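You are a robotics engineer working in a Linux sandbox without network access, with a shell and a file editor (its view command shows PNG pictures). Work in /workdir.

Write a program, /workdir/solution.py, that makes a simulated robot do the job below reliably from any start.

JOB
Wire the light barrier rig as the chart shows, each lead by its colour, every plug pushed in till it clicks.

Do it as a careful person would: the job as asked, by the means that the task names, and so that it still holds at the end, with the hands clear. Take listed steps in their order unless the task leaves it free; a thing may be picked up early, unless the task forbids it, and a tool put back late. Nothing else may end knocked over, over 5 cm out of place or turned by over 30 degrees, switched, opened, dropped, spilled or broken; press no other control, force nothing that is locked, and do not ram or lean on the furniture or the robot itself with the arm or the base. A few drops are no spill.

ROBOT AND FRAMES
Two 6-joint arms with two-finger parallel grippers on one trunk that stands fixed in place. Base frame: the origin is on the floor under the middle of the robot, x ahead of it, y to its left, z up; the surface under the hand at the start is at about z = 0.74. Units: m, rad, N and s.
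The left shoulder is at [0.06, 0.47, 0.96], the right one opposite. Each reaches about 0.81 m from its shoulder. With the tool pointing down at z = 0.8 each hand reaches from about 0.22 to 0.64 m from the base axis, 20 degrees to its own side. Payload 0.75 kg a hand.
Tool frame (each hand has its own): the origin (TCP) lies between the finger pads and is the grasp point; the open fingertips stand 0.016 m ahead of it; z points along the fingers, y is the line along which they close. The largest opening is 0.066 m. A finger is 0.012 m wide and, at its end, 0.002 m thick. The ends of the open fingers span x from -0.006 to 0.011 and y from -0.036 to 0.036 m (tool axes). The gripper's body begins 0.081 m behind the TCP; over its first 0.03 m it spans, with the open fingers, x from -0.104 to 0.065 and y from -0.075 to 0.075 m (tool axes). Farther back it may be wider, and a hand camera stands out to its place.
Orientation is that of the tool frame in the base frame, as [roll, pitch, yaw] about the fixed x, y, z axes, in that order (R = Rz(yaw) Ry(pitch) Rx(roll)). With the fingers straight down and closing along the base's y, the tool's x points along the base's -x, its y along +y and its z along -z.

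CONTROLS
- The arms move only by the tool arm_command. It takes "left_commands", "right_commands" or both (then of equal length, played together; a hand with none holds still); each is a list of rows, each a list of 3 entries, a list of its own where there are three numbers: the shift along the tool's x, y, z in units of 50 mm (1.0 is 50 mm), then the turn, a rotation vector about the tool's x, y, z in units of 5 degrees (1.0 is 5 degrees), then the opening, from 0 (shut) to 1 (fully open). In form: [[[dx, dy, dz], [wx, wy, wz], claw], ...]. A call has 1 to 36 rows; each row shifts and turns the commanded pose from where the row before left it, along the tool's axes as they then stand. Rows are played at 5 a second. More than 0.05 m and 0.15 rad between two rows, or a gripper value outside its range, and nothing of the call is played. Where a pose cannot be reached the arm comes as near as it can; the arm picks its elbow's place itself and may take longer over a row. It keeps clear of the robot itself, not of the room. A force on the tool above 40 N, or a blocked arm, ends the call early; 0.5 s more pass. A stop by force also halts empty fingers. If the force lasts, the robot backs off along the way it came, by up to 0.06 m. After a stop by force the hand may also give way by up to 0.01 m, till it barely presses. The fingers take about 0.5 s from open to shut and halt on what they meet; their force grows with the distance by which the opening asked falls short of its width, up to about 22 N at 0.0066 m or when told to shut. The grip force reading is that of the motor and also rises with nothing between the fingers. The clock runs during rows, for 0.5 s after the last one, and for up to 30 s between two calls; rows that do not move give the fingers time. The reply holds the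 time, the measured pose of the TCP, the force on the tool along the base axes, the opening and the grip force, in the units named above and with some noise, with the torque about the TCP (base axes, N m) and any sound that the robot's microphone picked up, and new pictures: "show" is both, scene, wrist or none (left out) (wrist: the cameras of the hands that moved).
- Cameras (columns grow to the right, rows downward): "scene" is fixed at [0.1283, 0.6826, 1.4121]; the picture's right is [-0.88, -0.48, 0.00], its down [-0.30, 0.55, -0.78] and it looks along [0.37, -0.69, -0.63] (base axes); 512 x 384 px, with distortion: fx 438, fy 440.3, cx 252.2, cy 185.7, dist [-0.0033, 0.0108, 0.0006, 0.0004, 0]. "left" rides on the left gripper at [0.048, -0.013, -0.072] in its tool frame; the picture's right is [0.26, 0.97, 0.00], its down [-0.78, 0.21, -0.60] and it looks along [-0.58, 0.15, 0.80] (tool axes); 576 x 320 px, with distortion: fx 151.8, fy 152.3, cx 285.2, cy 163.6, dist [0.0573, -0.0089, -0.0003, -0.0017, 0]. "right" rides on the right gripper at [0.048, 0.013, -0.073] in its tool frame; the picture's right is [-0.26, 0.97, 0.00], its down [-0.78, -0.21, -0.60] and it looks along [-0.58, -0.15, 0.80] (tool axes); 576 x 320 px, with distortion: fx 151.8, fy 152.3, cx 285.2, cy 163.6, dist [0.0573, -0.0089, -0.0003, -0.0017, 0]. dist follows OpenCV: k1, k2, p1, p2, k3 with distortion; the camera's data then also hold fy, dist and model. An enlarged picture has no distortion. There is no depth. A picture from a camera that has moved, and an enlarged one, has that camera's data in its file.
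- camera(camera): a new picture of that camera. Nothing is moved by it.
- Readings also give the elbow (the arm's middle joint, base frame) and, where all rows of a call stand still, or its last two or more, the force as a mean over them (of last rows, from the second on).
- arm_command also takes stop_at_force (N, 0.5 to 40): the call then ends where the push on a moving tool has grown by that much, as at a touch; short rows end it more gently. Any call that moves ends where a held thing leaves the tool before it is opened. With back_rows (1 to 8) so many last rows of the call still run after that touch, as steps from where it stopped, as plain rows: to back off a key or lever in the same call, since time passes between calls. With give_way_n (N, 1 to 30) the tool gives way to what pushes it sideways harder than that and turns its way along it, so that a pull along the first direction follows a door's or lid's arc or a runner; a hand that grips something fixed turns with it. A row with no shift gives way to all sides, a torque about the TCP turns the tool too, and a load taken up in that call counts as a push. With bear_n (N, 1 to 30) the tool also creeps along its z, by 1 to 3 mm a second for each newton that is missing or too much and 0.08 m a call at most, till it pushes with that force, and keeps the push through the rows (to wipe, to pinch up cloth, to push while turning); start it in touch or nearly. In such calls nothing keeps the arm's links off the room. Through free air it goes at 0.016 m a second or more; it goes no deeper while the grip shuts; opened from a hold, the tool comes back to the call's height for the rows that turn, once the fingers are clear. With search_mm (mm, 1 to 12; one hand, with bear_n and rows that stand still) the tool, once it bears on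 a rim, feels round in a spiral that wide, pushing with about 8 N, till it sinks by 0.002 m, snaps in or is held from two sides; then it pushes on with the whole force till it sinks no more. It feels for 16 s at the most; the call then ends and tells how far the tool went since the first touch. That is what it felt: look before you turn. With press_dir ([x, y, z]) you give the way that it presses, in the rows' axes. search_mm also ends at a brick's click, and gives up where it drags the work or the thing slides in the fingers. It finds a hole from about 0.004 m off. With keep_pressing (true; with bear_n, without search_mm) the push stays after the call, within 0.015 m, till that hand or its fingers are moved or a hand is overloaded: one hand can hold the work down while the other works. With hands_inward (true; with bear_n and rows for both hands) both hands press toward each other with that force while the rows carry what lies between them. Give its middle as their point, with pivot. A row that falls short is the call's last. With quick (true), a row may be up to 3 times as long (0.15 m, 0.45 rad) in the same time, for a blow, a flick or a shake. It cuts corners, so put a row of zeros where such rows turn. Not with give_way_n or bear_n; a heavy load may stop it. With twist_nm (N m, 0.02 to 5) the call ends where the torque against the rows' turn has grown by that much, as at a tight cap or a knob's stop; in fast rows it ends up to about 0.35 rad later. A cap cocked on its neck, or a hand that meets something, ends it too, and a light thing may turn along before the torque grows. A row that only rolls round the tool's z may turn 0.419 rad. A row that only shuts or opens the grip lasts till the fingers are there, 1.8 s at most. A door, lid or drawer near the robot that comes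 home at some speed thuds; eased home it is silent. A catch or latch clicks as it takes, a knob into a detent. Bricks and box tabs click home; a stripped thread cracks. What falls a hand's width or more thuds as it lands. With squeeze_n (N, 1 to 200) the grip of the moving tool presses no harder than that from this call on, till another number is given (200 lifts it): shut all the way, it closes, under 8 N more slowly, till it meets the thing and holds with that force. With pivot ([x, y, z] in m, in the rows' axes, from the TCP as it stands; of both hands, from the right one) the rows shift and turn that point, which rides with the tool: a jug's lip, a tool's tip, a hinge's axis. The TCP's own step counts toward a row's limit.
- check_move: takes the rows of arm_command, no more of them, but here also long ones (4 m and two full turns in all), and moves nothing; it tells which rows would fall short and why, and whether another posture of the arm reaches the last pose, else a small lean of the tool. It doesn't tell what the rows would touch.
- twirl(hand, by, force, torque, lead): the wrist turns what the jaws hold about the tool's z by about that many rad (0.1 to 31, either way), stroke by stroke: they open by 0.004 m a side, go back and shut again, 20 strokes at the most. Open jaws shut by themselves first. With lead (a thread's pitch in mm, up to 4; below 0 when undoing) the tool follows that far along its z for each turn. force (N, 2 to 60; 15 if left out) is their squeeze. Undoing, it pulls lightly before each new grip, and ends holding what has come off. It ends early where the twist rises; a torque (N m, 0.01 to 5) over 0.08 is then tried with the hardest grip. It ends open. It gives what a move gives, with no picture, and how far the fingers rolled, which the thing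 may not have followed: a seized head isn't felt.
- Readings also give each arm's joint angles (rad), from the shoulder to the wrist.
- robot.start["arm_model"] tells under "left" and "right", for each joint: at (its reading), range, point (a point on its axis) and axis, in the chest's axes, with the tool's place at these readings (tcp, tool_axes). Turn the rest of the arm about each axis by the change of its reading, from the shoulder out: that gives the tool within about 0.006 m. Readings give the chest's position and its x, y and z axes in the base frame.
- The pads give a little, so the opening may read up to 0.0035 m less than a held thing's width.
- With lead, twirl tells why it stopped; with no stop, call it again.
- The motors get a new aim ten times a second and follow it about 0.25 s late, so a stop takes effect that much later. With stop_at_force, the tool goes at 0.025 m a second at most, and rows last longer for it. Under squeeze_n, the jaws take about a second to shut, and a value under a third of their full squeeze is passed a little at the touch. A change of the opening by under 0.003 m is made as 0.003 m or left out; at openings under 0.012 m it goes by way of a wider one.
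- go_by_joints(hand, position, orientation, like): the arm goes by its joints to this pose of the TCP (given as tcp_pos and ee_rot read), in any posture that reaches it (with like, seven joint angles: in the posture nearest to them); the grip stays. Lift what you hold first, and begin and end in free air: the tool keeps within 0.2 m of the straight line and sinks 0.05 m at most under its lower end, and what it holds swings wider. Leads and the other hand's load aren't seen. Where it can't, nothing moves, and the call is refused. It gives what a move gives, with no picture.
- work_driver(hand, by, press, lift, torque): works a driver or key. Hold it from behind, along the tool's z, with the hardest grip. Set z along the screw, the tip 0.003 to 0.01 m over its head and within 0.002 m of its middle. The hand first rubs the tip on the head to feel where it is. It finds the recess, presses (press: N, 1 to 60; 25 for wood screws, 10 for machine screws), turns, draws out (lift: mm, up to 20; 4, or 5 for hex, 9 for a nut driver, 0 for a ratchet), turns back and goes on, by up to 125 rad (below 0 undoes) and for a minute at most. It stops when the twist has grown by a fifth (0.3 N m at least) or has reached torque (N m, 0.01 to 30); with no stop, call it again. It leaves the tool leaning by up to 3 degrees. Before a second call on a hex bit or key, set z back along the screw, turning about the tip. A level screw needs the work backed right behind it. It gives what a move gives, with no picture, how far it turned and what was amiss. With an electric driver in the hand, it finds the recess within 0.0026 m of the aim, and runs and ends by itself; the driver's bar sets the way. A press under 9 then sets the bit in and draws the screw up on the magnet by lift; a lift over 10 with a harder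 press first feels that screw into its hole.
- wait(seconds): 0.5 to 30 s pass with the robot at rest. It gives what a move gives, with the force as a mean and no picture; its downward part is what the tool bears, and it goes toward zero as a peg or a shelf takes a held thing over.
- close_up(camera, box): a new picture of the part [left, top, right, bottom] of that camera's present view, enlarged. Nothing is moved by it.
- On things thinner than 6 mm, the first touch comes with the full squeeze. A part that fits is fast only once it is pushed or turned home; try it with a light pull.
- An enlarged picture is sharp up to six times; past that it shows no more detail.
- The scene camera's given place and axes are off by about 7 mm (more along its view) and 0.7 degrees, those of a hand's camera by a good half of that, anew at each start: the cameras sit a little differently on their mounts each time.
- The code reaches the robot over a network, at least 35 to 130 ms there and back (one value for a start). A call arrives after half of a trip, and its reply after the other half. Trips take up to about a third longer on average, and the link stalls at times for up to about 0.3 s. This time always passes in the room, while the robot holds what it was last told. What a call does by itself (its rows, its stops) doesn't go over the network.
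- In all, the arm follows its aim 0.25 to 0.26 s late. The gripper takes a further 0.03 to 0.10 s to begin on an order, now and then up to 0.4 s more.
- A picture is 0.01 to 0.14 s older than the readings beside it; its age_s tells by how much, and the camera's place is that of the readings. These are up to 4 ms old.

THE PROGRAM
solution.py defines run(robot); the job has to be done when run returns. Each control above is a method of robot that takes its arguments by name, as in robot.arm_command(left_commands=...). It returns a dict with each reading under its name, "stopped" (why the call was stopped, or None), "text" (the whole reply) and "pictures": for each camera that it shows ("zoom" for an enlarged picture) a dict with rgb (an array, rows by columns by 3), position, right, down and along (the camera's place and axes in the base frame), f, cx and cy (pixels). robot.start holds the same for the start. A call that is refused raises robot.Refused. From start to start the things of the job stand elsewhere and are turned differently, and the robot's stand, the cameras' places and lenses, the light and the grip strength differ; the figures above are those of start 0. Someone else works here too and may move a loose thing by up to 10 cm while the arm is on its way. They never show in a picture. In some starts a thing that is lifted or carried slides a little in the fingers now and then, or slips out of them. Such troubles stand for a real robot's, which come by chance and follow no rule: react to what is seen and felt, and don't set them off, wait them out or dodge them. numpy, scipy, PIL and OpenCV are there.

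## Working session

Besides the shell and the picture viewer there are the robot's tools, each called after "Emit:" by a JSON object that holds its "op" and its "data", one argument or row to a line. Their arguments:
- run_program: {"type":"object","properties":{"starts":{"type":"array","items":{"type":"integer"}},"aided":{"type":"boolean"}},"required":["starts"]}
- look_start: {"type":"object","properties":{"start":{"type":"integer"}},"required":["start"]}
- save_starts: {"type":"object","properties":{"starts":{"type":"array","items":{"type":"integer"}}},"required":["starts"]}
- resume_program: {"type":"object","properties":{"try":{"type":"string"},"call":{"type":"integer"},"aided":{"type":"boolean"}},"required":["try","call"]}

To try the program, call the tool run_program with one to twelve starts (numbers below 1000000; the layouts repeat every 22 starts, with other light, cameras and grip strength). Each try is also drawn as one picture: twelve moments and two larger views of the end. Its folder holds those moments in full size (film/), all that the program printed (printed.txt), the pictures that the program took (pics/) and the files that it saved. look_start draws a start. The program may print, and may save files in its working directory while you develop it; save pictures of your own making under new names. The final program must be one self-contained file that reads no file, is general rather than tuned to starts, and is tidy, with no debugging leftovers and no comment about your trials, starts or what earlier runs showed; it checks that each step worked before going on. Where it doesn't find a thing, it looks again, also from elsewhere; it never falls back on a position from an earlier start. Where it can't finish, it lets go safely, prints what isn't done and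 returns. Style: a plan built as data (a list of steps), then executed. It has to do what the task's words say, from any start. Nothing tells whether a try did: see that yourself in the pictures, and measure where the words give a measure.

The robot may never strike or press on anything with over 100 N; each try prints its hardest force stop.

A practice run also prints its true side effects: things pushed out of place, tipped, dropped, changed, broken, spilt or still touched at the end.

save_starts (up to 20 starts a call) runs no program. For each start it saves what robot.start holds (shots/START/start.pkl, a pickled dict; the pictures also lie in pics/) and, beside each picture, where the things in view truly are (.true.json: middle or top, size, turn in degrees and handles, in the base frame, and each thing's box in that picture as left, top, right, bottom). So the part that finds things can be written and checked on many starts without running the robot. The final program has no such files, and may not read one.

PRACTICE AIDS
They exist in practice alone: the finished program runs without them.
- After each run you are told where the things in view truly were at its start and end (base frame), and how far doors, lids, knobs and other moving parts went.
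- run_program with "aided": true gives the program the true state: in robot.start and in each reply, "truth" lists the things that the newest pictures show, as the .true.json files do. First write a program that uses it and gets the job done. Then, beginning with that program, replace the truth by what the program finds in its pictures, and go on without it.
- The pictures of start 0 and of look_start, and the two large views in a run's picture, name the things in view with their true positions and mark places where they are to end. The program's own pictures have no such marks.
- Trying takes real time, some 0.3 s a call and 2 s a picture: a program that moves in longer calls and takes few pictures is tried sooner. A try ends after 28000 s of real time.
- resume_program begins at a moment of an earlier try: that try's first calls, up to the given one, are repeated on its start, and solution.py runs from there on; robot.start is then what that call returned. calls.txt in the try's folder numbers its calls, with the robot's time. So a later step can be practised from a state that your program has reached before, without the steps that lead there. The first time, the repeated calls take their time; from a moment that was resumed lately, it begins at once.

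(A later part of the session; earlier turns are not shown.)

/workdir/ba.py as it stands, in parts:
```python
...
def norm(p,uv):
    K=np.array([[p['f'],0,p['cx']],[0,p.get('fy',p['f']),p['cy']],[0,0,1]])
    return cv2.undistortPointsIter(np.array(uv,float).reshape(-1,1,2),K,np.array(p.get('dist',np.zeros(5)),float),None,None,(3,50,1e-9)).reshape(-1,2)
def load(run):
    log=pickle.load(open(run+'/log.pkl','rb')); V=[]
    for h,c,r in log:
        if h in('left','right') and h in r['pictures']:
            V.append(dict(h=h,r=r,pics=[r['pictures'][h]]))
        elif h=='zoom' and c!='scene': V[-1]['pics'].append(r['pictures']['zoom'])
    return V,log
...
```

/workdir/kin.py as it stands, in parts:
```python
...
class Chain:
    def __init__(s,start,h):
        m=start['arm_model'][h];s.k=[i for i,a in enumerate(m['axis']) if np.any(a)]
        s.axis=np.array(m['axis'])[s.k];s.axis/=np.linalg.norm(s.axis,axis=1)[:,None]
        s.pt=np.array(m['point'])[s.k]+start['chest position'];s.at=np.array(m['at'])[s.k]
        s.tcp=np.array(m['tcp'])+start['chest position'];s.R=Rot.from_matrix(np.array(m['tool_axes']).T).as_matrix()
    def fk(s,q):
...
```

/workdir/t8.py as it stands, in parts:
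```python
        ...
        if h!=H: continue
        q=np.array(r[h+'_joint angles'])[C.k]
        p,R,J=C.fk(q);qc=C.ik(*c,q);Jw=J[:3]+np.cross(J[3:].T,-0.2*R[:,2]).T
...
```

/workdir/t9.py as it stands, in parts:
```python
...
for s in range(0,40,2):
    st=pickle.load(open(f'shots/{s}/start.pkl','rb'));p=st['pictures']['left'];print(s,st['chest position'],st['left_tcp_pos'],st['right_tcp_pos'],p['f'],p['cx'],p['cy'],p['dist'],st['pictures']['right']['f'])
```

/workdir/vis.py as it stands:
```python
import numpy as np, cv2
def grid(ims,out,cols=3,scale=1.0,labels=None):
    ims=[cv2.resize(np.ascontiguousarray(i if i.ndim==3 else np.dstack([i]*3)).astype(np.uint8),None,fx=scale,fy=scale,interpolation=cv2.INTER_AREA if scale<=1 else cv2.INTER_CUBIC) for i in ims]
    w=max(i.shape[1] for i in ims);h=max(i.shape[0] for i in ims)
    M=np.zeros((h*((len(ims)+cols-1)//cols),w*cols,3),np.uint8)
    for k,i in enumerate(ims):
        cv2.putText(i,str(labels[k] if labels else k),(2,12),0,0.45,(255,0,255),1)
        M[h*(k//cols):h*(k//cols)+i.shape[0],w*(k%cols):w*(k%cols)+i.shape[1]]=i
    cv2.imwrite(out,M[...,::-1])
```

```bash
cd /workdir; mkdir -p old; mv t?.py ba.py geo.py old/; cp src/a_geom.py old/; cat > src/a_geom.py <<'E'
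"""Wire the light barrier rig as its chart shows.

The hands first measure the sockets, which also calibrates their joints and cameras, and read the
chart. From that a plan is built as a list of steps, and each step is carried out and checked.
"""
import itertools
from collections import Counter
from dataclasses import dataclass

import cv2
import numpy as np
from numpy.linalg import inv, norm
from scipy.optimize import least_squares
from scipy.spatial.transform import Rotation
from scipy.special import ndtr

MM = 0.001
DEG = np.pi / 180
UP = np.array([0.0, 0.0, 1.0])
TABLE = 0.74

# The rig: a row of level sockets, each marked by a thin bright ring.
SOCKET_HEIGHT = TABLE + 36 * MM
RING_RADIUS = 5.61 * MM
RING_WIDTH = 0.65 * MM
PORT_PITCH = 48 * MM

# A plug, measured back from its tip: pin, metal nut, coloured body, boot.
PLUG_RADIUS = 7.3 * MM
NUT_FRONT, BODY_FRONT, BODY_BACK, PLUG_LENGTH = 11 * MM, 22 * MM, 52.6 * MM, 65 * MM
HOME_DEPTH = 10.5 * MM
LYING_HEIGHT = TABLE + PLUG_RADIUS
COLOURS = ("yellow", "orange", "black", "purple")


class Setback(Exception):
    """An action did not have the effect that it should."""


# ---------------------------------------------------------------------------------- geometry

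def unit(v):
    v = np.asarray(v, float)
    return v / norm(v, axis=-1, keepdims=True)


def rotation(vector):
    return Rotation.from_rotvec(vector).as_matrix()


def heading(yaw):
    return np.array([np.cos(yaw), np.sin(yaw), 0.0])


def yaw_of(v):
    return np.arctan2(v[1], v[0])


def wrapped(angle):
    return (angle + np.pi) % (2 * np.pi) - np.pi


def frame(origin, axes=np.eye(3)):
    pose = np.eye(4)
    pose[:3, :3], pose[:3, 3] = axes, origin
    return pose


def pointing(origin, direction):
    """The frame whose x is the given direction and whose y is level."""
    ahead, left = unit(direction), unit(np.cross(UP, direction))
    return frame(origin, np.column_stack([ahead, left, np.cross(ahead, left)]))


def attitude(yaw, pitch=0.0, roll=0.0):
    """Tool axes for fingers that point down, swung forward by pitch and to the left by roll."""
    return Rotation.from_euler("ZXY", [yaw, roll, -pitch]).as_matrix() @ np.diag([-1.0, 1.0, -1.0])


def placed(pose, points):
    return np.asarray(points) @ pose[:3, :3].T + pose[:3, 3]


def shifted(pose, shift):
    return frame(pose[:3, 3] + shift, pose[:3, :3])


def nudged(pose, twist):
    """The pose shifted by twist[:3] and turned about its own origin by twist[3:]."""
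    return frame(pose[:3, 3] + twist[:3], rotation(twist[3:]) @ pose[:3, :3])


def twist_between(start, end):
    return np.r_[end[:3, 3] - start[:3, 3], Rotation.from_matrix(end[:3, :3] @ start[:3, :3].T).as_rotvec()]


def plane_grid(centre, across, down, width, height, cell):
    """The points of a rectangle in space, laid out like the pixels of a picture."""
    u, v = (cell * (np.arange(n) - (n - 1) / 2) for n in (round(width / cell), round(height / cell)))
    return centre + u[None, :, None] * across + v[:, None, None] * down


def lattice(*axes):
    return np.stack(np.meshgrid(*axes, indexing="ij"), -1).reshape(-1, len(axes))


class View:
    """A hand camera's picture, with its lens and its pose."""

    def __init__(self, picture, arm):
        self.rgb = np.asarray(picture["rgb"], np.float32)
        self.focal = np.array([picture["f"], picture.get("fy") or picture["f"]])
        self.centre = np.array([picture["cx"], picture["cy"]])
        self.radial = picture.get("dist", (0.0, 0.0))[:2]
        axes = Rotation.from_matrix(np.column_stack([picture[key] for key in ("right", "down", "along")]))
        self.read_pose = frame(picture["position"], axes.as_matrix())
        self.arm, self.joints, self.read_tool = arm, arm.joints, arm.read_pose
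        self.locate()

    def locate(self):
        """Work out where the tool and the camera truly were, by the arm's present calibration."""
        self.tool = self.arm.corrected(self.read_tool, self.joints)
        self.pose = self.tool @ self.arm.mount_error() @ inv(self.read_tool) @ self.read_pose
        self.origin, self.axes = self.pose[:3, 3], self.pose[:3, :3]

    def project(self, points):
        local = (points - self.origin) @ self.axes
        flat = np.clip(local[..., :2] / np.maximum(local[..., 2:], 1e-4), -9, 9)
        r2 = np.minimum((flat * flat).sum(-1, keepdims=True), 5.0)
        return flat * (1 + r2 * (self.radial[0] + r2 * self.radial[1])) * self.focal + self.centre

    def rays(self, pixels):
        flat = (np.asarray(pixels, float) - self.centre) / self.focal
        return unit(np.concatenate([flat, np.ones_like(flat[..., :1])], -1) @ self.axes.T)

    def on_plane(self, pixels, point, normal):
        rays = self.rays(pixels)
        return self.origin + rays * ((point - self.origin) @ normal / (rays @ normal))[..., None]

    def shows(self, points):
        pixels = self.project(points)
        return ((pixels >= 1) & (pixels <= np.array(self.rgb.shape[1::-1]) - 2)).all(-1)

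    def shows_freely(self, points):
        """Which points lie in the part of the picture that the fingers never cover."""
        edge = placed(self.tool, FINGER_APEX + [2 * MM, 0, 0]) - self.origin
        return self.shows(points) & ((points - self.origin) @ np.cross(self.tool[:3, 1], edge) > 0)

    def sample(self, pixels, image=None):
        return cv2.remap(self.rgb if image is None else image, pixels.astype(np.float32), None,
                         cv2.INTER_LINEAR, borderMode=cv2.BORDER_REPLICATE)

    def pixel_size(self, point):
        return (point - self.origin) @ self.axes[:, 2] / self.focal[0]

    def flatten(self, grid):
        """The picture redrawn on a plane grid."""
        middle = grid[len(grid) // 2, grid.shape[1] // 2]
        blur = np.clip(0.5 * norm(grid[0, 1] - grid[0, 0]) / self.pixel_size(middle), 0.4, 3.0)
        return self.sample(self.project(grid), cv2.GaussianBlur(self.rgb, (0, 0), blur))

E
cat > src/b_arm.py <<'E'

# -------------------------------------------------------------------------------------- arms

FULL_OPENING = 66 * MM
FINGER_APEX = np.array([8.7, 0.0, 16.0]) * MM
JOINT_STIFFNESS = np.array([70.0, 220.0, 300.0, 70.0, 135.0, 10.0])
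JOINT_DROOP = np.array([0.0, -7.0, 2.0, -4.0, -2.0, 1.0]) * 1e-3
JOINT_FRICTION = np.array([1.5, 13.0, 6.5, 2.0, 3.0, 3.0]) * 1e-3


class Chain:
    """The kinematics of one arm."""

    def __init__(self, start, side):
        model, chest = start["arm_model"][side], np.array(start["chest position"])
        self.used = [i for i, axis in enumerate(model["axis"]) if np.any(axis)]
        self.axes = unit(np.array(model["axis"])[self.used])
        self.points = np.array(model["point"])[self.used] + chest
        self.rest = np.array(model["at"])[self.used]
        self.limits = np.array(model["range"])[self.used]
        self.tool = frame(model["tcp"] + chest, Rotation.from_matrix(np.transpose(model["tool_axes"])).as_matrix())

    def pose_and_jacobian(self, joints):
        axes, points, link = [], [], np.eye(4)
        for axis, point, turn in zip(self.axes, self.points, rotation(self.axes * (joints - self.rest)[:, None])):
            axes.append(link[:3, :3] @ axis)
            points.append(placed(link, point))
            link = link @ frame(point - turn @ point, turn)
        pose = link @ self.tool
        return pose, np.hstack([np.cross(axes, pose[:3, 3] - points), axes]).T

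    def pose(self, joints):
        return self.pose_and_jacobian(joints)[0]

    def solve(self, goal, joints=None):
        """The joint angles, elbow up, that put the tool at the goal; None if there are none."""
        if joints is None:
            sense, bearing = self.axes[0, 2], yaw_of(goal[:3, 3] - self.points[0])
            swivel = wrapped(bearing - yaw_of(np.cross(goal[:3, 1], UP)))
            joints = np.array([sense * bearing, 0.4, 1.7, 0.0, 1.0, sense * swivel])
        for _ in range(30):
            pose, jacobian = self.pose_and_jacobian(joints)
            miss = twist_between(pose, goal)
            if norm(miss) < 1e-5:
                return joints
            step = np.linalg.solve(jacobian.T @ jacobian + 1e-6 * np.eye(6), jacobian.T @ miss)
            joints = joints + step * min(1.0, 0.4 / norm(step))
        return None

    def leeway(self, goal):
        """How far (rad) the joints stay from their stops, a stretched elbow and a straight wrist."""
        joints = self.solve(goal)
        if joints is None:
            return -1.0
        return min((joints - self.limits[:, 0]).min(), (self.limits[:, 1] - joints).min(),
                   joints[2] - 0.5, joints[4] - 0.1)


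class Arm:
    """One arm with its gripper and camera. Poses are true ones unless they are called read."""

    def __init__(self, robot, side):
        self.robot, self.side, self.reply = robot, side, robot.start
        self.sign = 1 if side == "left" else -1
        self.chain = Chain(robot.start, side)
        self.joint_errors, self.mount_twist = np.zeros(6), np.zeros(6)
        self.aim, self.claw = self.read_pose, 1.0
        self.lens = View(robot.start["pictures"][side], self)

    def reading(self, name):
        return np.array(self.reply[f"{self.side}_{name}"])

    @property
    def joints(self):
        return self.reading("joint angles")[self.chain.used]

    @property
    def read_pose(self):
        return frame(self.reading("tcp_pos"), Rotation.from_euler("xyz", self.reading("ee_rot")).as_matrix())

    @property
    def pose(self):
        return self.corrected(self.read_pose, self.joints)

    def corrected(self, read_pose, joints):
        return self.chain.pose(joints + self.joint_errors) @ inv(self.chain.pose(joints)) @ read_pose

    def mount_error(self):
        return nudged(frame(FINGER_APEX), self.mount_twist) @ frame(-FINGER_APEX)

    def station(self, x, y, z, yaw, pitch, roll=0):
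        """A pose given in m and degrees for the left hand, mirrored for the right."""
        return frame([x, self.sign * y, z], attitude(self.sign * yaw * DEG, pitch * DEG, self.sign * roll * DEG))

    def play(self, aims, **options):
        """Lead the commanded pose through the aims. Tells whether all of them were played."""
        rows = []
        for aim in aims:
            step = twist_between(np.eye(4), inv(self.aim) @ aim)
            rows.append([(step[:3] / 0.05).tolist(), (step[3:] / (5 * DEG)).tolist(), float(self.claw)])
            self.aim = aim
        for first in range(0, len(rows), 36):
            self.reply = self.robot.arm_command(**{f"{self.side}_commands": rows[first:first + 36]},
                                                show="none", **options)
            if self.reply["stopped"] or "out of reach" in self.reply["text"]:
                self.aim = self.read_pose
                return False
        return True

    def steer(self, aims, **options):
        """Like play, with rows put in between where two aims lie too far apart."""
        dense = []
        for start, end in zip([self.aim] + aims, aims):
            twist = twist_between(start, end)
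            count = int(max(norm(twist[:3]) / 0.045, norm(twist[3:]) / 0.145)) + 1
            dense += [nudged(start, twist * (i + 1) / count) for i in range(count)]
        return self.play(dense, **options)

    def move(self, *goals, stride=25 * MM):
        """Go through the goals on straight lines, leading each joint by what its friction takes."""
        joints, aims = self.joints, []
        for goal in goals:
            first, last = joints, self.chain.solve(goal)
            if last is None:
                raise Setback(f"the {self.side} hand cannot reach that far")
            last = last - self.joint_errors
            start, end = self.chain.pose(first)[:3, 3], self.chain.pose(last)[:3, 3]
            count = int(max(norm(end - start) / stride, abs(last - first).max() / 0.13)) + 1
            for share in np.arange(1, count + 1) / count:
                between = first + share * (last - first)
                on_line = self.chain.solve(frame(start + share * (end - start), self.chain.pose(between)[:3, :3]), between)
                before, joints = joints, between if on_line is None else on_line
                aims.append(self.chain.pose(joints + JOINT_DROOP + JOINT_FRICTION * np.tanh((joints - before) / 0.002)))
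        if not self.steer(aims):
            raise Setback(f"the {self.side} arm was held up on its way")

    def edge_to(self, goal):
        """A short move that goes on the way of the last one and makes up for what that missed."""
        return self.steer([nudged(self.aim, twist_between(self.pose, goal))])

    def give(self, force):
        """The twist by which the aim has to lead the tool for it to push with this force."""
        jacobian = self.chain.pose_and_jacobian(self.joints + self.joint_errors)[1]
        return jacobian @ (jacobian[:3].T @ force / JOINT_STIFFNESS)

    def set_opening(self, width):
        self.claw = width / FULL_OPENING
        self.play([self.aim] * 2)

    def zoom(self, box):
        reply = self.robot.close_up(camera=self.side, box=[float(edge) for edge in box])
        return View(reply["pictures"]["zoom"], self)

    def look_at(self, points):
        """An enlarged picture that takes in all the points."""
        self.lens.locate()
        pixels = self.lens.project(placed(self.lens.tool @ inv(self.pose), points))
        size = np.array(self.lens.rgb.shape[1::-1])
        half = size * np.clip((np.ptp(pixels, axis=0) / size).max(), 1 / 6, 0.9) / 2
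        middle = np.clip((pixels.min(0) + pixels.max(0)) / 2, half, size - half)
        return self.zoom(np.r_[middle - half, middle + half])

    def look_around(self, point, radius):
        return self.look_at(point + radius * np.vstack([np.eye(3), -np.eye(3)]))

    def look_wide(self):
        """The two enlarged halves of the strip that the fingers leave free."""
        height, width = self.lens.rgb.shape[:2]
        return [self.zoom([left, 0, left + width / 2, height / 2]) for left in (0, width / 2)]

E
cat > hd.py <<'E'
import pickle,glob,sys,time,copy
from vis import *
import vis
np.set_printoptions(suppress=True,linewidth=200,precision=3)
for _f in sorted(glob.glob('/workdir/src/*.py')): exec(compile(open(_f).read(),_f,'exec'))
class Fake:
    def __init__(s,start): s.start=start
def load010(s):
    log=pickle.load(open(f'/workdir/runs/010_start{s}/log.pkl','rb'));rb=Fake(log[0][2]);arms={h:Arm(rb,h) for h in('left','right')};V={}
    for i,(h,c,r) in enumerate(log[1:],1):
        if h=='zoom': V[i]=View(r['pictures']['zoom'],arms[c])
        else:
            arms[h].reply=r
            if r['pictures']: V[i]=View(r['pictures'][h],arms[h])
    return arms,V,log
S010=[23,25,26,28,29,30,35,19,20,21,31,32]
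E
cat > t1.py <<'E'
from hd import *
ims=[]
for s in S010[:6]:
    arms,V,log=load010(s);ims+=[V[20].rgb[::-1,::-1],V[34].rgb[::-1,::-1]]
vis.grid(ims,'v/a.png',3,0.9)
E
python t1.py
```

```text
(no output)
```

View /workdir/v/a.png

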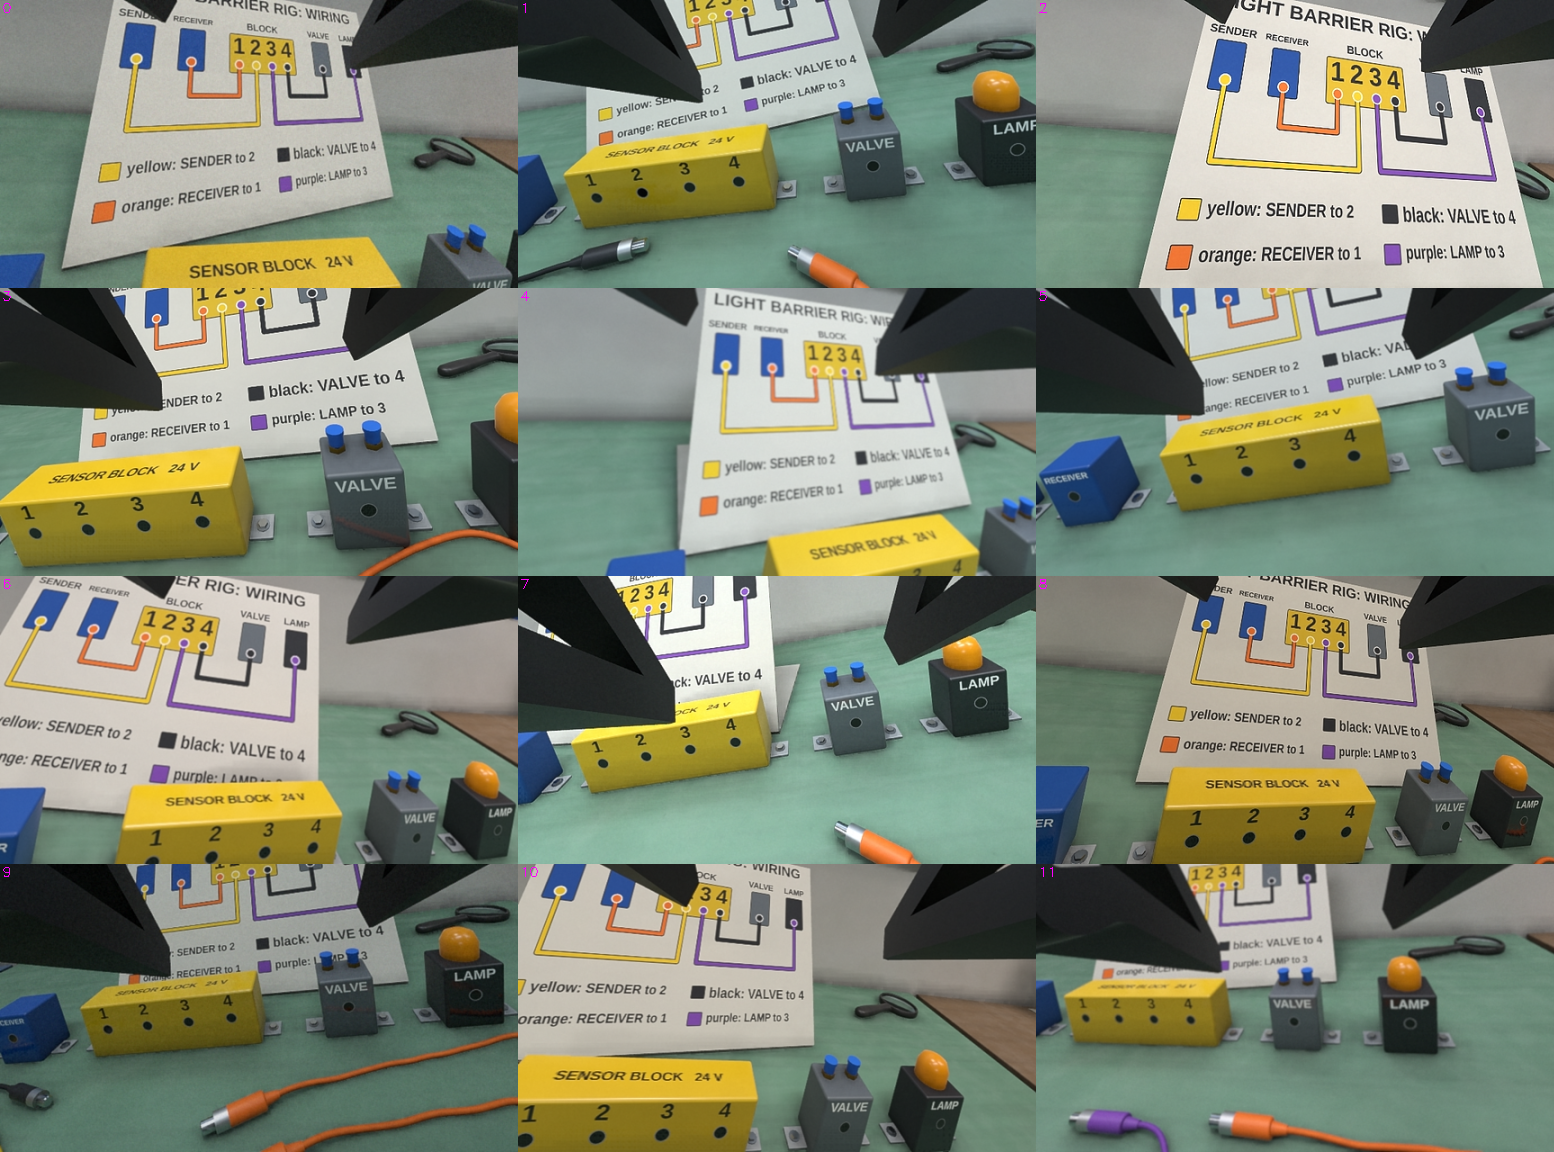

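```bash
cd /workdir; cat > src/c_see.py <<'E'

# ------------------------------------------------------------------------- colours and edges

def ramp(value, none, full):
    return np.clip((value - none) / (full - none), 0, 1).astype(np.float32)


def classify(rgb, ground):
    """For each pixel, from 0 to 1, how much it looks like each material; ground is the backdrop's brightness."""
    logs = np.log(rgb + 8)
    red, blue, light = logs[..., 0] - logs[..., 1], logs[..., 2] - logs[..., 1], rgb.max(-1) / ground
    grey = ramp(abs(red), 0.2, 0.1) * ramp(abs(blue), 0.35, 0.2)
    return {"yellow": ramp(blue, -0.3, -0.6) * ramp(red, -0.15, 0.0) * ramp(red, 0.42, 0.3),
            "orange": ramp(red, 0.3, 0.42) * ramp(blue, -0.1, -0.3),
            "purple": ramp(blue, 0.15, 0.4) * ramp(red, 0.02, 0.2),
            "black": ramp(light, 0.75, 0.55) * ramp(abs(red), 0.22, 0.12) * ramp(abs(blue), 0.4, 0.25),
            "bright": grey * ramp(light, 0.6, 0.85),
            "mat": ramp(red, -0.1, -0.17) * ramp(abs(blue + 0.12), 0.3, 0.2)}


def mosaic(views, grid):
    """The views joined on a plane grid, and where any of them shows it past the fingers."""
    image, coarseness = np.zeros(grid.shape, np.float32), np.full(grid.shape[:2], np.inf)
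    for view in views:
        distance = np.where(view.shows_freely(grid), norm(grid - view.origin, axis=-1), np.inf)
        better = distance < coarseness
        image[better], coarseness[better] = view.flatten(grid)[better], distance[better]
    return image, np.isfinite(coarseness)

E
cat > src/d_rig.py <<'E'

# ----------------------------------------------------------------------------------- the rig

def find_ring(view, guess, inward, width, height):
    """The most ring-like spot in a window on the rig's front."""
    cell = 0.5 * MM
    grid = plane_grid(guess, np.cross(inward, UP), -UP, width + 16 * MM, height + 16 * MM, cell)
    light = np.log(view.flatten(grid).sum(-1) + 30)
    spokes = []
    for angle in np.arange(16) * np.pi / 8:
        def at(radius):
            shift = np.float32([[1, 0, -radius * np.cos(angle) / cell], [0, 1, -radius * np.sin(angle) / cell]])
            return cv2.warpAffine(light, shift, light.shape[::-1], borderMode=cv2.BORDER_REPLICATE)
        spokes.append(np.maximum(at(RING_RADIUS - 0.3 * MM), at(RING_RADIUS + 0.4 * MM))
                      - np.maximum.reduce([at(0), at(2 * MM), at(3.6 * MM)]))
    score = np.sort(spokes, axis=0)[1:6].mean(0) * view.shows(grid)
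    return grid[np.unravel_index(score.argmax(), score.shape)], score.max()


def fit_ring(view, guess, inward, width=24 * MM, height=24 * MM):
    """The centre of the socket near the guess, its distance judged by its size; None if none shows."""
    centre, score = find_ring(view, guess, inward, width, height)
    if score < 0.08:
        return None
    for _ in range(2):
        pixel = view.pixel_size(centre)
        span = np.arange(-int(14 * MM / pixel), int(14 * MM / pixel) + 1, max(1, int(0.25 * MM / pixel)))
        pixels = lattice(span, span) + view.project(centre).astype(int)
        spots = view.on_plane(pixels, centre, inward)
        near = view.shows(spots) & (abs(norm(spots - centre, axis=1) - RING_RADIUS) < 1.4 * MM + 1.5 * pixel)
        if near.sum() < 40:
            return None
        rays, seen = view.rays(pixels[near]), view.rgb[pixels[near, 1], pixels[near, 0]]
        shading = np.c_[np.ones(len(rays)), unit(spots[near] - centre) @ pointing(centre, inward)[:3, 1:3]]

        def misfit(state):
            middle = centre + state[:3] * MM - view.origin
            outside = norm(rays * (middle @ inward / (rays @ inward))[:, None] - middle, axis=1) - RING_RADIUS
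            zones = ndtr((outside[:, None] + [1.0, RING_WIDTH / 2, -RING_WIDTH / 2]) / (pixel * np.exp(state[3])))
            basis = (zones[:, :, None] * shading[:, None]).reshape(len(rays), -1)
            return (seen - basis @ np.linalg.lstsq(basis, seen, rcond=None)[0]).ravel()

        fit = least_squares(misfit, np.zeros(4), method="lm", diff_step=1e-4, max_nfev=100)
        centre = centre + fit.x[:3] * MM
        if not 0.03 < view.pixel_size(centre) * view.focal[0] < 0.8:
            return None
    unexplained = fit.fun.var() / seen.var(0).mean()
    DEBUG.append((score, unexplained, np.exp(fit.x[3])))  #dev
    return centre if unexplained < 0.5 else None


def find_block(views):
    """Roughly where the yellow block is, or None."""
    grid = plane_grid(np.array([0.55, 0.0, SOCKET_HEIGHT]), -heading(90 * DEG), -heading(0), 0.9, 0.5, 3 * MM)
    image, seen = mosaic(views, grid)
    yellow = (classify(image, 255)["yellow"] * seen > 0.5).astype(np.uint8)
    count, labels, stats, _ = cv2.connectedComponentsWithStats(cv2.erode(yellow, np.ones((7, 7), np.uint8)))
    return grid[labels == 1 + stats[1:, cv2.CC_STAT_AREA].argmax()].mean(0) if count > 1 else None


def find_ports(view):
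    """The block's four ports from left to right: the lowest even row of dark spots on yellow."""
    yellow = classify(cv2.GaussianBlur(view.rgb, (0, 0), 0.8), 255)["yellow"] > 0.5
    if not yellow.any():
        return None
    yellow &= view.rgb[..., 0] > 0.55 * np.median(view.rgb[yellow, 0])
    _, _, stats, middles = cv2.connectedComponentsWithStats((~yellow).astype(np.uint8))
    spots = view.on_plane(middles, SOCKET_HEIGHT * UP, UP)
    areas = stats[:, cv2.CC_STAT_AREA] * (view.pixel_size(spots) / RING_RADIUS) ** 2 / np.pi
    spots = sorted(spots[(areas > 0.3) & (areas < 2)], key=lambda spot: -spot[1])
    rows = []
    for row in itertools.combinations(spots, 4):
        gaps = np.diff(row, axis=0)
        if np.ptp(gaps, axis=0).max() < 0.15 * PORT_PITCH and abs(norm(gaps[1]) / PORT_PITCH - 1) < 0.25:
            rows.append(np.array(row))
    return min(rows, key=lambda row: row[:, 0].mean(), default=None)

E
cat > src/0_dev.py <<'E'
DEBUG=[]
E
cat > t1.py <<'E'
from hd import *
np.set_printoptions(precision=1)
ims=[]
for s in S010:
  arms,V,log=load010(s)
  for o in (0,20):
    b=find_block([V[12+o],V[13+o]]);P=find_ports(V[14+o]);v=V[14+o]
    if P is None: v=V[12 if o==0 else 33];P=find_ports(v)
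    if P is None: print(s,o,'none');continue
    n=unit(np.cross(P[0]-P[3],UP));DEBUG.clear();t=time.time()
    C=[fit_ring(v,p,n) for p in P]
    if any(c is None for c in C): print(s,o,'fail',DEBUG);continue
    C=np.array(C);mid=C.mean(0);d=unit(C[0]-C[3]);out=[]
    for a in (.313,.195,-.195,-.313):
        g=mid+d*a;w=[V[k+o] for k in (14,12,13) if V[k+o].shows(g+np.array([[0,.012,0],[0,-.012,0]])).all()]
        c=fit_ring(w[0],g,n,.06,.03) if w else None
        if c is not None: c=w[0].on_plane(w[0].project(c),mid,unit(np.cross(d,UP)))
        out.append(None if c is None else ((c-mid)@pointing(mid,d)[:3,:3]*1e3)[::2])
    print(s,o,(b*1e3).round(),mid*1e3,'yaw %.1f'%(yaw_of(n)/DEG),norm(np.diff(C,axis=0),axis=1)*1e3,*out,'%.1fs'%(time.time()-t));print('       ',(np.array(DEBUG).T*100).astype(int).tolist())
E
python t1.py
```

```text
23 0 [567. -28. 776.] [508.5   1.  787.5] yaw -0.0 [45.6 46.4 43.9] [322.3   0.1] [192.7   0. ] [-175.4   -0. ] None 0.1s
        [[169, 83, 85, 68, 79, 83, 52], [1, 1, 1, 1, 3, 3, 4], [96, 85, 90, 88, 65, 67, 65]]
23 20 [559.  14. 776.] [516.9  -0.7 777.9] yaw 0.3 [42.3 50.7 46.7] [298.9   0. ] [186.5  -0. ] [-191.4   -0. ] [-311.8   -0. ] 0.1s
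        [[95, 169, 103, 102, 37, 57, 91, 80], [0, 0, 1, 1, 4, 3, 1, 2], [79, 83, 70, 71, 57, 57, 53, 51]]
25 0 [492. -31. 776.] [449.5  -7.2 779.8] yaw -3.1 [48.5 46.3 47.6] [318.4  -0.1] [195.3  -0. ] [-190.4    0. ] None 0.1s
        [[94, 92, 87, 73, 86, 91, 45], [3, 3, 3, 2, 7, 6, 7], [40, 42, 49, 54, 31, 33, 39]]
25 20 [507.  23. 776.] [465.6   4.5 779.1] yaw -1.7 [44.2 45.9 47.2] [290.9  -0.3] [182.8  -0. ] [-190.5   -0. ] [-312.3   -0.1] 0.1s
        [[81, 91, 96, 96, 26, 41, 84, 83], [1, 1, 1, 1, 7, 8, 3, 3], [73, 65, 65, 67, 114, 53, 42, 46]]
26 0 [ 568. -103.  776.] [522.8 -81.5 781.9] yaw 4.4 [45.5 47.2 41.7] [310.6   0.2] [188.1   0.2] [-176.2   -0.6] None 0.1s
        [[72, 67, 61, 55, 66, 53, 30], [0, 0, 0, 0, 1, 1, 0], [158, 157, 161, 175, 128, 133, 126]]
26 20 [564. -82. 776.] [513.5 -89.7 781.7] yaw 3.0 [48.6 48.4 48. ] [323.5   0.1] [198.6   0. ] [-194.1   -0. ] [-311.1   -0.1] 0.1s
        [[93, 96, 91, 92, 37, 50, 78, 57], [1, 1, 1, 1, 4, 3, 2, 10], [101, 99, 100, 100, 87, 87, 76, 83]]
28 0 [596.  10. 776.] [557.6  18.4 776.7] yaw 0.6 [46.5 46.6 44.4] [311.6  -0.1] [190.2  -0.1] [-182.6    0.6] [-291.1    0.8] 0.1s
        [[96, 94, 90, 88, 72, 68, 49, 25], [0, 0, 0, 0, 1, 1, 1, 4], [99, 102, 102, 103, 80, 82, 78, 86]]
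28 20 [568.   6. 776.] [537.6   9.  774.9] yaw 3.8 [45.6 46.6 46.5] [296.5  -0.1] [185.4  -0.1] [-190.5    0. ] [-310.8    0. ] 0.1s
        [[99, 106, 104, 103, 45, 60, 91, 79], [1, 1, 1, 1, 5, 4, 3, 5], [65, 60, 60, 57, 50, 48, 47, 45]]
29 0 [609.  14. 776.] [570.4  13.3 787.4] yaw -2.2 [47.7 47.3 44.8] [309.6  -0.1] [191.  -0.] [-188.7   -0.2] [-303.8   -0. ] 0.1s
        [[98, 97, 93, 93, 87, 84, 68, 37], [2, 2, 2, 2, 7, 7, 5, 13], [55, 49, 54, 56, 36, 38, 44, 45]]
29 20 [596.   0. 776.] [551.8  -7.2 783.1] yaw -2.9 [41.9 46.2 45.3] None [174.9   0.2] [-187.4   -0.1] [-310.2   -0.2] 0.1s
        [[75, 98, 95, 97, 44, 81, 80], [1, 1, 1, 1, 7, 3, 3], [84, 78, 80, 78, 69, 58, 56]]
30 0 [618. 110. 776.] [567.2 110.4 780.7] yaw -5.2 [47.1 47.6 47.7] [303.9   0.1] [190.1   0.1] [-195.9   -0. ] [-320.1   -0.2] 0.1s
        [[97, 102, 99, 103, 61, 79, 68, 35], [1, 1, 1, 1, 8, 5, 2, 9], [81, 77, 78, 79, 64, 61, 61, 62]]
30 20 [597.  66. 776.] [610.1 119.9 765.6] yaw -11.8 [ 44.9  56.5 134.9] None None [-168.   -11.8] [-335.8   15.4] 0.1s
        [[51, 57, 65, 66, 9, 26], [2, 2, 2, 3, 24, 43], [172, 167, 148, 173, 175, 854951]]
35 0 [545. -15. 776.] [498.5   8.3 782.2] yaw 2.2 [45.3 45.6 44.4] [308.8  -0.1] [187.7  -0.1] [-178.6    0.1] [-283.5    0.1] 0.1s
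        [[103, 96, 95, 87, 83, 84, 57, 18], [1, 1, 1, 1, 3, 3, 4, 18], [91, 92, 93, 97, 67, 72, 68, 80]]
35 20 [559.  60. 776.] [505.8  29.4 784.3] yaw 3.1 [44.9 48.3 47.7] [299.9   0.1] [187.8   0. ] [-194.4   -0.1] [-317.7   -0.1] 0.1s
        [[80, 86, 94, 90, 28, 40, 72, 62], [1, 1, 0, 0, 4, 3, 1, 2], [118, 118, 117, 115, 100, 103, 88, 95]]
19 0 [519.   9. 776.] [476.2  26.2 779.7] yaw 6.1 [45.4 45.9 44.5] [310.3   0. ] [188.5   0.1] [-179.1   -0.1] [-284.5   -0.2] 0.1s
        [[98, 97, 95, 80, 86, 150, 42, 20], [1, 1, 1, 1, 4, 2, 4, 18], [94, 96, 95, 101, 66, 78, 65, 78]]
19 20 [503.  -6. 776.] [499.9  19.  738.6] yaw 9.0 [75.6 83.2 52.4] [366.4  -0.7] [194.2  -5.3] [-226.6   -0.4] [-319.    15.8] 0.2s
        [[51, 61, 72, 85, 15, 21, 67, 14], [3, 0, 3, 3, 20, 49, 6, 33], [120, 75, 123, 132, 136, 250, 109, 27073667]]
20 0 [558.  37. 776.] [515.7  48.9 776.7] yaw -5.3 [48.2 48.2 48.8] [312.6  -0.1] [194.9  -0. ] [-198.9   -0.1] [-323.4   -0.1] 0.1s
        [[98, 95, 96, 93, 70, 77, 54, 27], [1, 0, 1, 1, 4, 2, 2, 7], [105, 103, 104, 107, 89, 92, 83, 87]]
20 20 [567.  80. 776.] [514.3  63.6 790.1] yaw -4.7 [89.9 41.9 44.9] [335.3   7.5] None [-199.4   -0.5] [-267.2   16.6] 0.3s
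        [[60, 68, 79, 88, 8, 53, 15], [2, 1, 1, 1, 9, 2, 24], [107, 108, 106, 106, 106991, 76, 53]]
21 0 [504.  86. 776.] [474.8  88.  768. ] yaw 2.0 [46.9 46.9 48. ] [306.5   0.2] [190.5   0.1] [-193.1   -0.2] [-313.1   -0.3] 0.1s
        [[101, 102, 100, 97, 63, 86, 50, 25], [1, 1, 1, 2, 6, 4, 2, 8], [97, 99, 101, 102, 76, 76, 81, 85]]
21 20 [514.  96. 776.] [462.4  58.5 786.4] yaw -1.6 [45.1 44.5 46.7] None [179.8   0. ] [-189.7   -0. ] [-312.6    0. ] 0.1s
        [[61, 67, 80, 87, 27, 75, 63], [0, 0, 0, 0, 3, 2, 3], [145, 140, 139, 139, 125, 108, 110]]
31 0 [602.  45. 776.] [583.9  40.7 763.5] yaw -4.1 [48.1 49.  46.4] [306.7   0. ] [192.  -0.] [-198.    -0.1] [-323.8    0. ] 0.1s
        [[94, 84, 77, 73, 68, 68, 47, 16], [1, 1, 1, 1, 6, 3, 2, 11], [90, 88, 92, 92, 77, 76, 66, 74]]
31 20 [602.   4. 776.] [582.3   7.3 766.4] yaw 12.8 [49.8 50.7 50.2] [294.3  23. ] [210.1   0.5] [-199.6   -0.2] [-316.9   -0.4] 0.1s
        [[64, 69, 80, 90, 26, 30, 66, 55], [3, 3, 2, 2, 13, 8, 4, 16], [103, 102, 103, 104, 170878, 89, 83, 93]]
32 0 [571.  -5. 776.] [508.6  22.5 790.2] yaw 5.1 [45.9 45.6 44.2] [310.5   0. ] [188.7   0. ] [-179.2   -0. ] [-284.6   -0.1] 0.1s
        [[91, 86, 86, 76, 86, 87, 52, 23], [1, 1, 1, 1, 3, 2, 2, 12], [88, 88, 92, 90, 63, 66, 69, 77]]
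32 20 [549.  21. 776.] [519.7  19.1 766.5] yaw 9.5 [52.9 50.6 49.7] [355.5   0.3] [214.3  -0.3] [-200.3    0.1] [-316.2    0.3] 0.1s
        [[79, 87, 96, 98, 25, 40, 78, 68], [4, 4, 3, 3, 15, 10, 5, 17], [93, 91, 92, 90, 77, 81, 71, 81]]
```

```bash
cd /workdir; df -h . | tail -1; du -sh runs; ls runs/017_start0/pics | head -5; ls runs/017_start0/pics | wc -l; ls -la runs/010_start23/pics | head -12;  ls runs/010_start23/pics | wc -l
```

```text
/dev/vda        252G  2.6G   79G   4% /
1.1G	runs
051_zoom.json
051_zoom.png
053_zoom.json
053_zoom.png
055_zoom.json
68
total 10836
drwxr-xr-x 2 agent agent   4096 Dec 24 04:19 .
drwxr-xr-x 4 agent agent   4096 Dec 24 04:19 ..
-rw-r--r-- 1 agent agent    274 Jan  1  1970 000_left.json
-rw-r--r-- 1 agent agent 296585 Jan  1  1970 000_left.png
-rw-r--r-- 1 agent agent    279 Jan  1  1970 000_right.json
-rw-r--r-- 1 agent agent 243136 Jan  1  1970 000_right.png
-rw-r--r-- 1 agent agent    277 Jan  1  1970 000_scene.json
-rw-r--r-- 1 agent agent 284792 Jan  1  1970 000_scene.png
-rw-r--r-- 1 agent agent    278 Jan  1  1970 002_left.json
-rw-r--r-- 1 agent agent 292643 Jan  1  1970 002_left.png
-rw-r--r-- 1 agent agent    198 Jan  1  1970 003_zoom.json
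82
```

```bash
cd /workdir; cat >> src/c_see.py <<'E'

def edge_normals(view, points, tangents):
    pixels = view.project(points)
    along = unit(view.project(points + 0.1 * MM * tangents) - pixels)
    return pixels, along, along[:, ::-1] * [-1, 1]


def snap_outline(view, image, outline, state, spread, reaches):
    """Adjust the state till outline(state), points with their tangents, lies on the image's edges.

    spread is how far the state is expected to be from zero, and reaches are the distances over
    which edges are sought, round by round. Also gives the share of points that found their edge.
    """
    image = cv2.GaussianBlur(image, (0, 0), 0.9)
    for reach in reaches:
        points, tangents = outline(state)
        pixels, along, normals = edge_normals(view, points, tangents)
        span = max(2.5, reach / view.pixel_size(points.mean(0)))
        offsets = np.arange(-span - 1, span + 1.01, 0.25)
        across = pixels[:, None] + offsets[:, None] * normals[:, None]
        profiles = np.mean([view.sample(across + slide * along[:, None], image) for slide in (-2, 0, 2)], axis=0)
        slopes = norm(np.atleast_3d(profiles[:, 8:] - profiles[:, :-8]), axis=2)
        offsets = offsets[4:-4]
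        peaks = (slopes * np.exp(-(offsets / span) ** 2)).argmax(1)
        strength = slopes[np.arange(len(peaks)), peaks]
        crest = np.maximum(slopes - 0.7 * strength[:, None], 1e-6) * (abs(offsets - offsets[peaks, None]) < 3)
        edges = pixels + np.average(np.broadcast_to(offsets, crest.shape), 1, crest)[:, None] * normals
        weights = ramp(strength, 3, 15) * view.shows(points)

        def misses(trial):
            return ((view.project(outline(trial)[0]) - edges) * normals).sum(1)

        state = least_squares(lambda trial: np.r_[np.arcsinh(misses(trial) / (0.1 * span)) * weights, trial / spread],
                              state, x_scale=spread, max_nfev=15).x
    return state, np.mean((abs(misses(state)) < 1.5) & (weights > 0.3))


def finger_outline(opening):
    """Points and tangents, in the tool frame, on the fingertips' edges as the camera sees them."""
    corners = np.array([[14.7, 15.8, -15], [8.7, 1.6, 16], [8.7, 0, 16], [-1.2, 0, 16], [-12.6, 3.2, -15]]) * MM
    points, tangents = [], []
    for side, (first, last) in itertools.product((1, -1), ((0, 1), (2, 3), (3, 4))):
        start, end = (corners[[first, last]] + [0, opening / 2, 0]) * [1, side, 1]
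        points += list(np.linspace(start, end, 12)[1:-1])
        tangents += [side * unit(end - start)] * 10
    return np.array(points), np.array(tangents)


def camera_shift(views):
    """How far the camera sits from its given place, from pictures of the open fingers before changing backdrops."""
    view = views[0]
    backdrop = np.max([cv2.GaussianBlur(each.rgb.max(-1), (0, 0), 0.7) for each in views], axis=0)
    backdrop = np.clip(backdrop, 40, 150)
    points, tangents = finger_outline(FULL_OPENING)

    def outline(shift):
        return placed(view.tool, points + view.arm.mount_twist[:3] - shift), tangents @ view.tool[:3, :3].T

    trials = lattice(*[np.arange(-11, 12) * MM] * 3)
    pixels, normals = view.project(outline(trials[:, None])[0]), edge_normals(view, *outline(0))[2]
    contrast = view.sample(pixels + 3 * normals, backdrop) - view.sample(pixels - 3 * normals, backdrop)
    shift, support = snap_outline(view, backdrop, outline, trials[contrast.sum(1).argmax()],
                                  np.full(3, 10 * MM), (1.5 * MM, 0.7 * MM))
    DEBUG.append(support)  #dev
    return shift if support > 0.5 else None

E
cat >> src/d_rig.py <<'E'

def read_chart(views, rig):
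    """The lead colour for each socket from left to right, or None.

    Under the chart's row of devices eight lines hang side by side, one from each socket. Scan
    lines across the paper that cut just eight thin strokes, two of each colour, vote on their order.
    """
    votes = Counter()
    for slope in np.arange(-12, 13, 3) * DEG:
        axes = rig.pose[:3, :3] @ rotation([slope, 0, 0])
        grid = plane_grid(placed(rig.pose, [0.13, 0, 0.12]), -axes[:, 1], -axes[:, 2], 0.9, 0.3, MM)
        image, seen = mosaic(views, grid[::3])
        white = np.percentile(image[seen].min(-1), 97) if seen.any() else 255
        paper = (image.min(-1) > 0.6 * white) & (image.min(-1) > 0.7 * image.max(-1))
        kinds = classify(image, 0.8 * white)
        likeness = np.stack([kinds[colour] * (0.3 if colour == "black" else 1) for colour in COLOURS], -1)
        for blank, row in zip(paper, likeness):
            changes = np.flatnonzero(np.diff(blank)) + 1
            strokes = [row[start:end].sum(0) for start, end in zip(changes, changes[1:])
                       if not blank[start] and 2 <= end - start <= 12]
            found = tuple(COLOURS[stroke.argmax()] for stroke in strokes if stroke.max() > 0.3)
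            if sorted(found) == sorted(COLOURS * 2):
                votes[found] += 1
    DEBUG.append(votes)  #dev
    return next((found for found, count in votes.most_common(1) if count >= 3), None)


class Rig:
    """The row of sockets. Its frame lies amid the block's ports, with x pointing into them."""

    def __init__(self, sockets):
        self.pose = pointing(sockets[2:6].mean(0), np.cross(sockets[0] - sockets[-1], UP))
        self.places = placed(inv(self.pose), sockets)[:, 1]

    @property
    def inward(self):
        return self.pose[:3, 0]

    @property
    def sockets(self):
        return self.pose[:3, 3] + self.places[:, None] * self.pose[:3, 1]


def find_sockets(arm):
    """All eight sockets from left to right as seen from where the hand is, or None."""
    block = find_block(arm.look_wide())
    if block is None:
        return None
    view = arm.look_at(block + lattice([-0.07, 0.0], [-0.13, 0.13], [0.0]))
    ports = find_ports(view)
    if ports is None:
        return None
    ports = view.origin + (ports - view.origin) * 3 * PORT_PITCH / norm(ports[0] - ports[3])
    inward, row = unit(np.cross(ports[0] - ports[3], UP)), list(ports)
    for _ in range(4):
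        outward = unit(row[-1] - row[0])
        guess = row[-1] + 0.115 * outward
        view = arm.look_at([guess - 0.07 * outward, guess + 0.07 * outward])
        ring = fit_ring(view, guess, inward, width=0.1, height=10 * MM)
        if ring is None:
            return None
        row = [view.on_plane(view.project(ring), guess, inward)] + row[::-1]
    return np.array(row)


def calibrate(rig, arms, sightings):
    """Fit the rig's place, the joints' zero errors and the cameras' turns to (view, socket, pixel) sightings."""
    def adopt(state):
        rig.pose = pointing([*state[:2], SOCKET_HEIGHT], heading(state[2]))
        rig.places = np.r_[state[3:5], PORT_PITCH * np.array([1.5, 0.5, -0.5, -1.5]), state[5:7]]
        for arm, errors in zip(arms, state[7:].reshape(len(arms), -1)):
            arm.joint_errors, arm.mount_twist[3:] = errors[:6].copy(), errors[6:]
        for view, _, _ in sightings:
            view.locate()

    def misfit(state):
        adopt(state)
        misses = [(view.project(rig.sockets[socket]) - pixel) / view.focal for view, socket, pixel in sightings]
        return np.r_[np.arcsinh(np.ravel(misses) / 0.003), state[7:] / usual]

    usual = np.tile([20, 10, 10, 35, 20, 40, 6, 6, 6], len(arms)) * 1e-3
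    start = np.r_[rig.pose[:2, 3], yaw_of(rig.inward), rig.places[[0, 1, 6, 7]],
                  np.ravel([np.r_[arm.joint_errors, arm.mount_twist[3:]] for arm in arms])]
    fit = least_squares(misfit, start, x_scale=0.01, ftol=1e-4, max_nfev=30)
    adopt(fit.x)
    return np.sinh(fit.fun[:2 * len(sightings)]) * 3  #dev

E
cat > t1.py <<'E'
from hd import *
np.set_printoptions(precision=1)
ims=[]
for s in S010:
  arms,V,log=load010(s)
  for o,h in ((0,'left'),(20,'right')):
    DEBUG.clear()
    a=camera_shift([V[5+o]]);b=camera_shift([V[k+o] for k in (2,8,11,15,19)])
    print(s,h,None if a is None else a*1e3,None if b is None else b*1e3,np.round(DEBUG,2).tolist(),end=' ')
    P=find_ports(V[14]);rig=Rig(P[[0,0,0,1,2,3,3,3]]);DEBUG.clear();t=time.time()
    for vs in ([V[20+o]],[V[19+o]]): read_chart(vs,rig)
    print([{''.join(c[0] for c in k):n for k,n in d.items()} for d in DEBUG],round(time.time()-t,1))
E
python t1.py
```

```text
23 left [ 3.6 -2.8 -1.2] [ 3.2 -2.3  0.1] [0.85, 1.0] [{'yooypbbp': 14, 'oyoypbbp': 1}, {}] 0.6
23 right [ 3.7  4.4 -1.1] [ 3.4  4.3 -0.1] [0.9, 1.0] [{'yooypbbp': 14}, {}] 0.6
25 left [3.1 6.7 2.7] [3.  7.  3.1] [0.83, 1.0] Traceback (most recent call last):
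  File "/workdir/t1.py", line 10, in <module>
    P=find_ports(V[14]);rig=Rig(P[[0,0,0,1,2,3,3,3]]);DEBUG.clear();t=time.time()
                                ~^^^^^^^^^^^^^^^^^^^
TypeError: 'NoneType' object is not subscriptable
```

```bash
cd /workdir; sed -i 's/P=find_ports(V\[14\]);/P=find_ports(V[14]);P=find_ports(V[12]) if P is None else P;/' t1.py; python t1.py
```

```text
23 left [ 3.6 -2.8 -1.2] [ 3.2 -2.3  0.1] [0.85, 1.0] [{'yooypbbp': 14, 'oyoypbbp': 1}, {}] 0.6
23 right [ 3.7  4.4 -1.1] [ 3.4  4.3 -0.1] [0.9, 1.0] [{'yooypbbp': 14}, {}] 0.6
25 left [3.1 6.7 2.7] [3.  7.  3.1] [0.83, 1.0] [{'yooypbpb': 1, 'yooypbbp': 15}, {'yooypbpb': 1, 'yooypbbp': 14}] 0.6
25 right [-1.7 -4.1 -0.2] [-2.1 -4.   0.5] [0.8, 1.0] [{}, {'yooypbbp': 15}] 0.6
26 left [-1.1  0.4 -2.7] [-1.5  0.9 -1.8] [0.8, 1.0] [{'yooypbbp': 16}, {}] 0.6
26 right [-7.3  1.   8.6] [-7.6  1.   9.4] [0.83, 1.0] [{}, {'yooypbbp': 1}] 0.6
28 left [ 3.7 -3.7 -2.3] [ 3.3 -3.2 -0.5] [0.95, 1.0] [{'yooypbbp': 16}, {'yooypbbp': 18}] 0.6
28 right None [-12.7  -0.3   4.8] [0.5, 0.67] [{'yooypbbp': 4}, {}] 0.6
29 left [1.3 1.  0.9] [1.1 1.4 1.5] [0.92, 1.0] [{'yooypbbp': 14}, {'yooypbbp': 14}] 0.6
29 right [-2.3  1.1  4.4] [-2.6  1.2  5.1] [0.88, 1.0] [{'yooypbpb': 1, 'yooypbbp': 17}, {'yooypbbp': 1}] 0.6
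30 left [-4.4  2.3  0.1] [-4.9  2.5  0.1] [0.78, 0.9] [{'yooypbbp': 15}, {'yooypbbp': 11}] 0.6
30 right [ 4.   2.4 -7.2] [ 3.9  2.4 -7.2] [1.0, 1.0] [{'yooypbpb': 1, 'yooypbbp': 7}, {}] 0.6
35 left [ 0.9 -3.4 -5.9] [ 0.5 -2.9 -4.2] [0.92, 1.0] [{'yooypbpb': 1, 'yooypbbp': 15}, {'yooypbpb': 1, 'yooypbbp': 16}] 0.6
35 right [ 2.3  1.4 -2.7] [ 2.1  1.8 -1.2] [0.78, 1.0] [{'yooypbpb': 1, 'yooypbbp': 15}, {}] 0.6
19 left [ 0.8 -0.3 -5. ] [ 0.3 -0.1 -4.4] [0.95, 1.0] [{}, {'yooypbbp': 16}] 0.6
19 right [-1.5  4.1 -1.2] [-2.   4.1  0.2] [0.95, 1.0] [{'yooypbbp': 16}, {}] 0.6
20 left [ 1.8  1.9 -1.8] [ 1.2  2.1 -1.7] [0.67, 0.95] [{}, {'yooypbbp': 16}] 0.6
20 right [-1.9  1.6  1.2] [-2.3  1.5  2.6] [0.93, 1.0] [{}, {}] 0.6
21 left [-1.2 -2.3 -4.7] [-2.1 -2.3 -3.3] [0.93, 1.0] [{}, {'yooypbpb': 1, 'yooypbbp': 17}] 0.6
21 right [-0.7 -1.2  2.9] [-1.3 -1.1  4.6] [0.83, 1.0] [{'yooypbpb': 1, 'yooypbbp': 17}, {}] 0.6
31 left [ 3.5 -5.  -7. ] [ 3.4 -4.6 -6.3] [0.97, 1.0] [{'yooypbpb': 1, 'yooypbbp': 18}, {}] 0.6
31 right [-1.4 -0.  -0.1] [-1.9  0.1  1.4] [0.92, 1.0] [{'yooypbbp': 10}, {'yooypbbp': 9}] 0.6
32 left [ 0.8 -0.4  8.3] [ 0.6 -0.   9.1] [0.87, 1.0] [{'yooypbbp': 19}, {}] 0.6
32 right [-2.6 -5.9  1.9] [-3.  -5.7  2.4] [0.85, 1.0] [{'yooypbpb': 1, 'yooypbbp': 17}, {'yooypbpb': 1, 'yooypbbp': 17}] 0.6
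```

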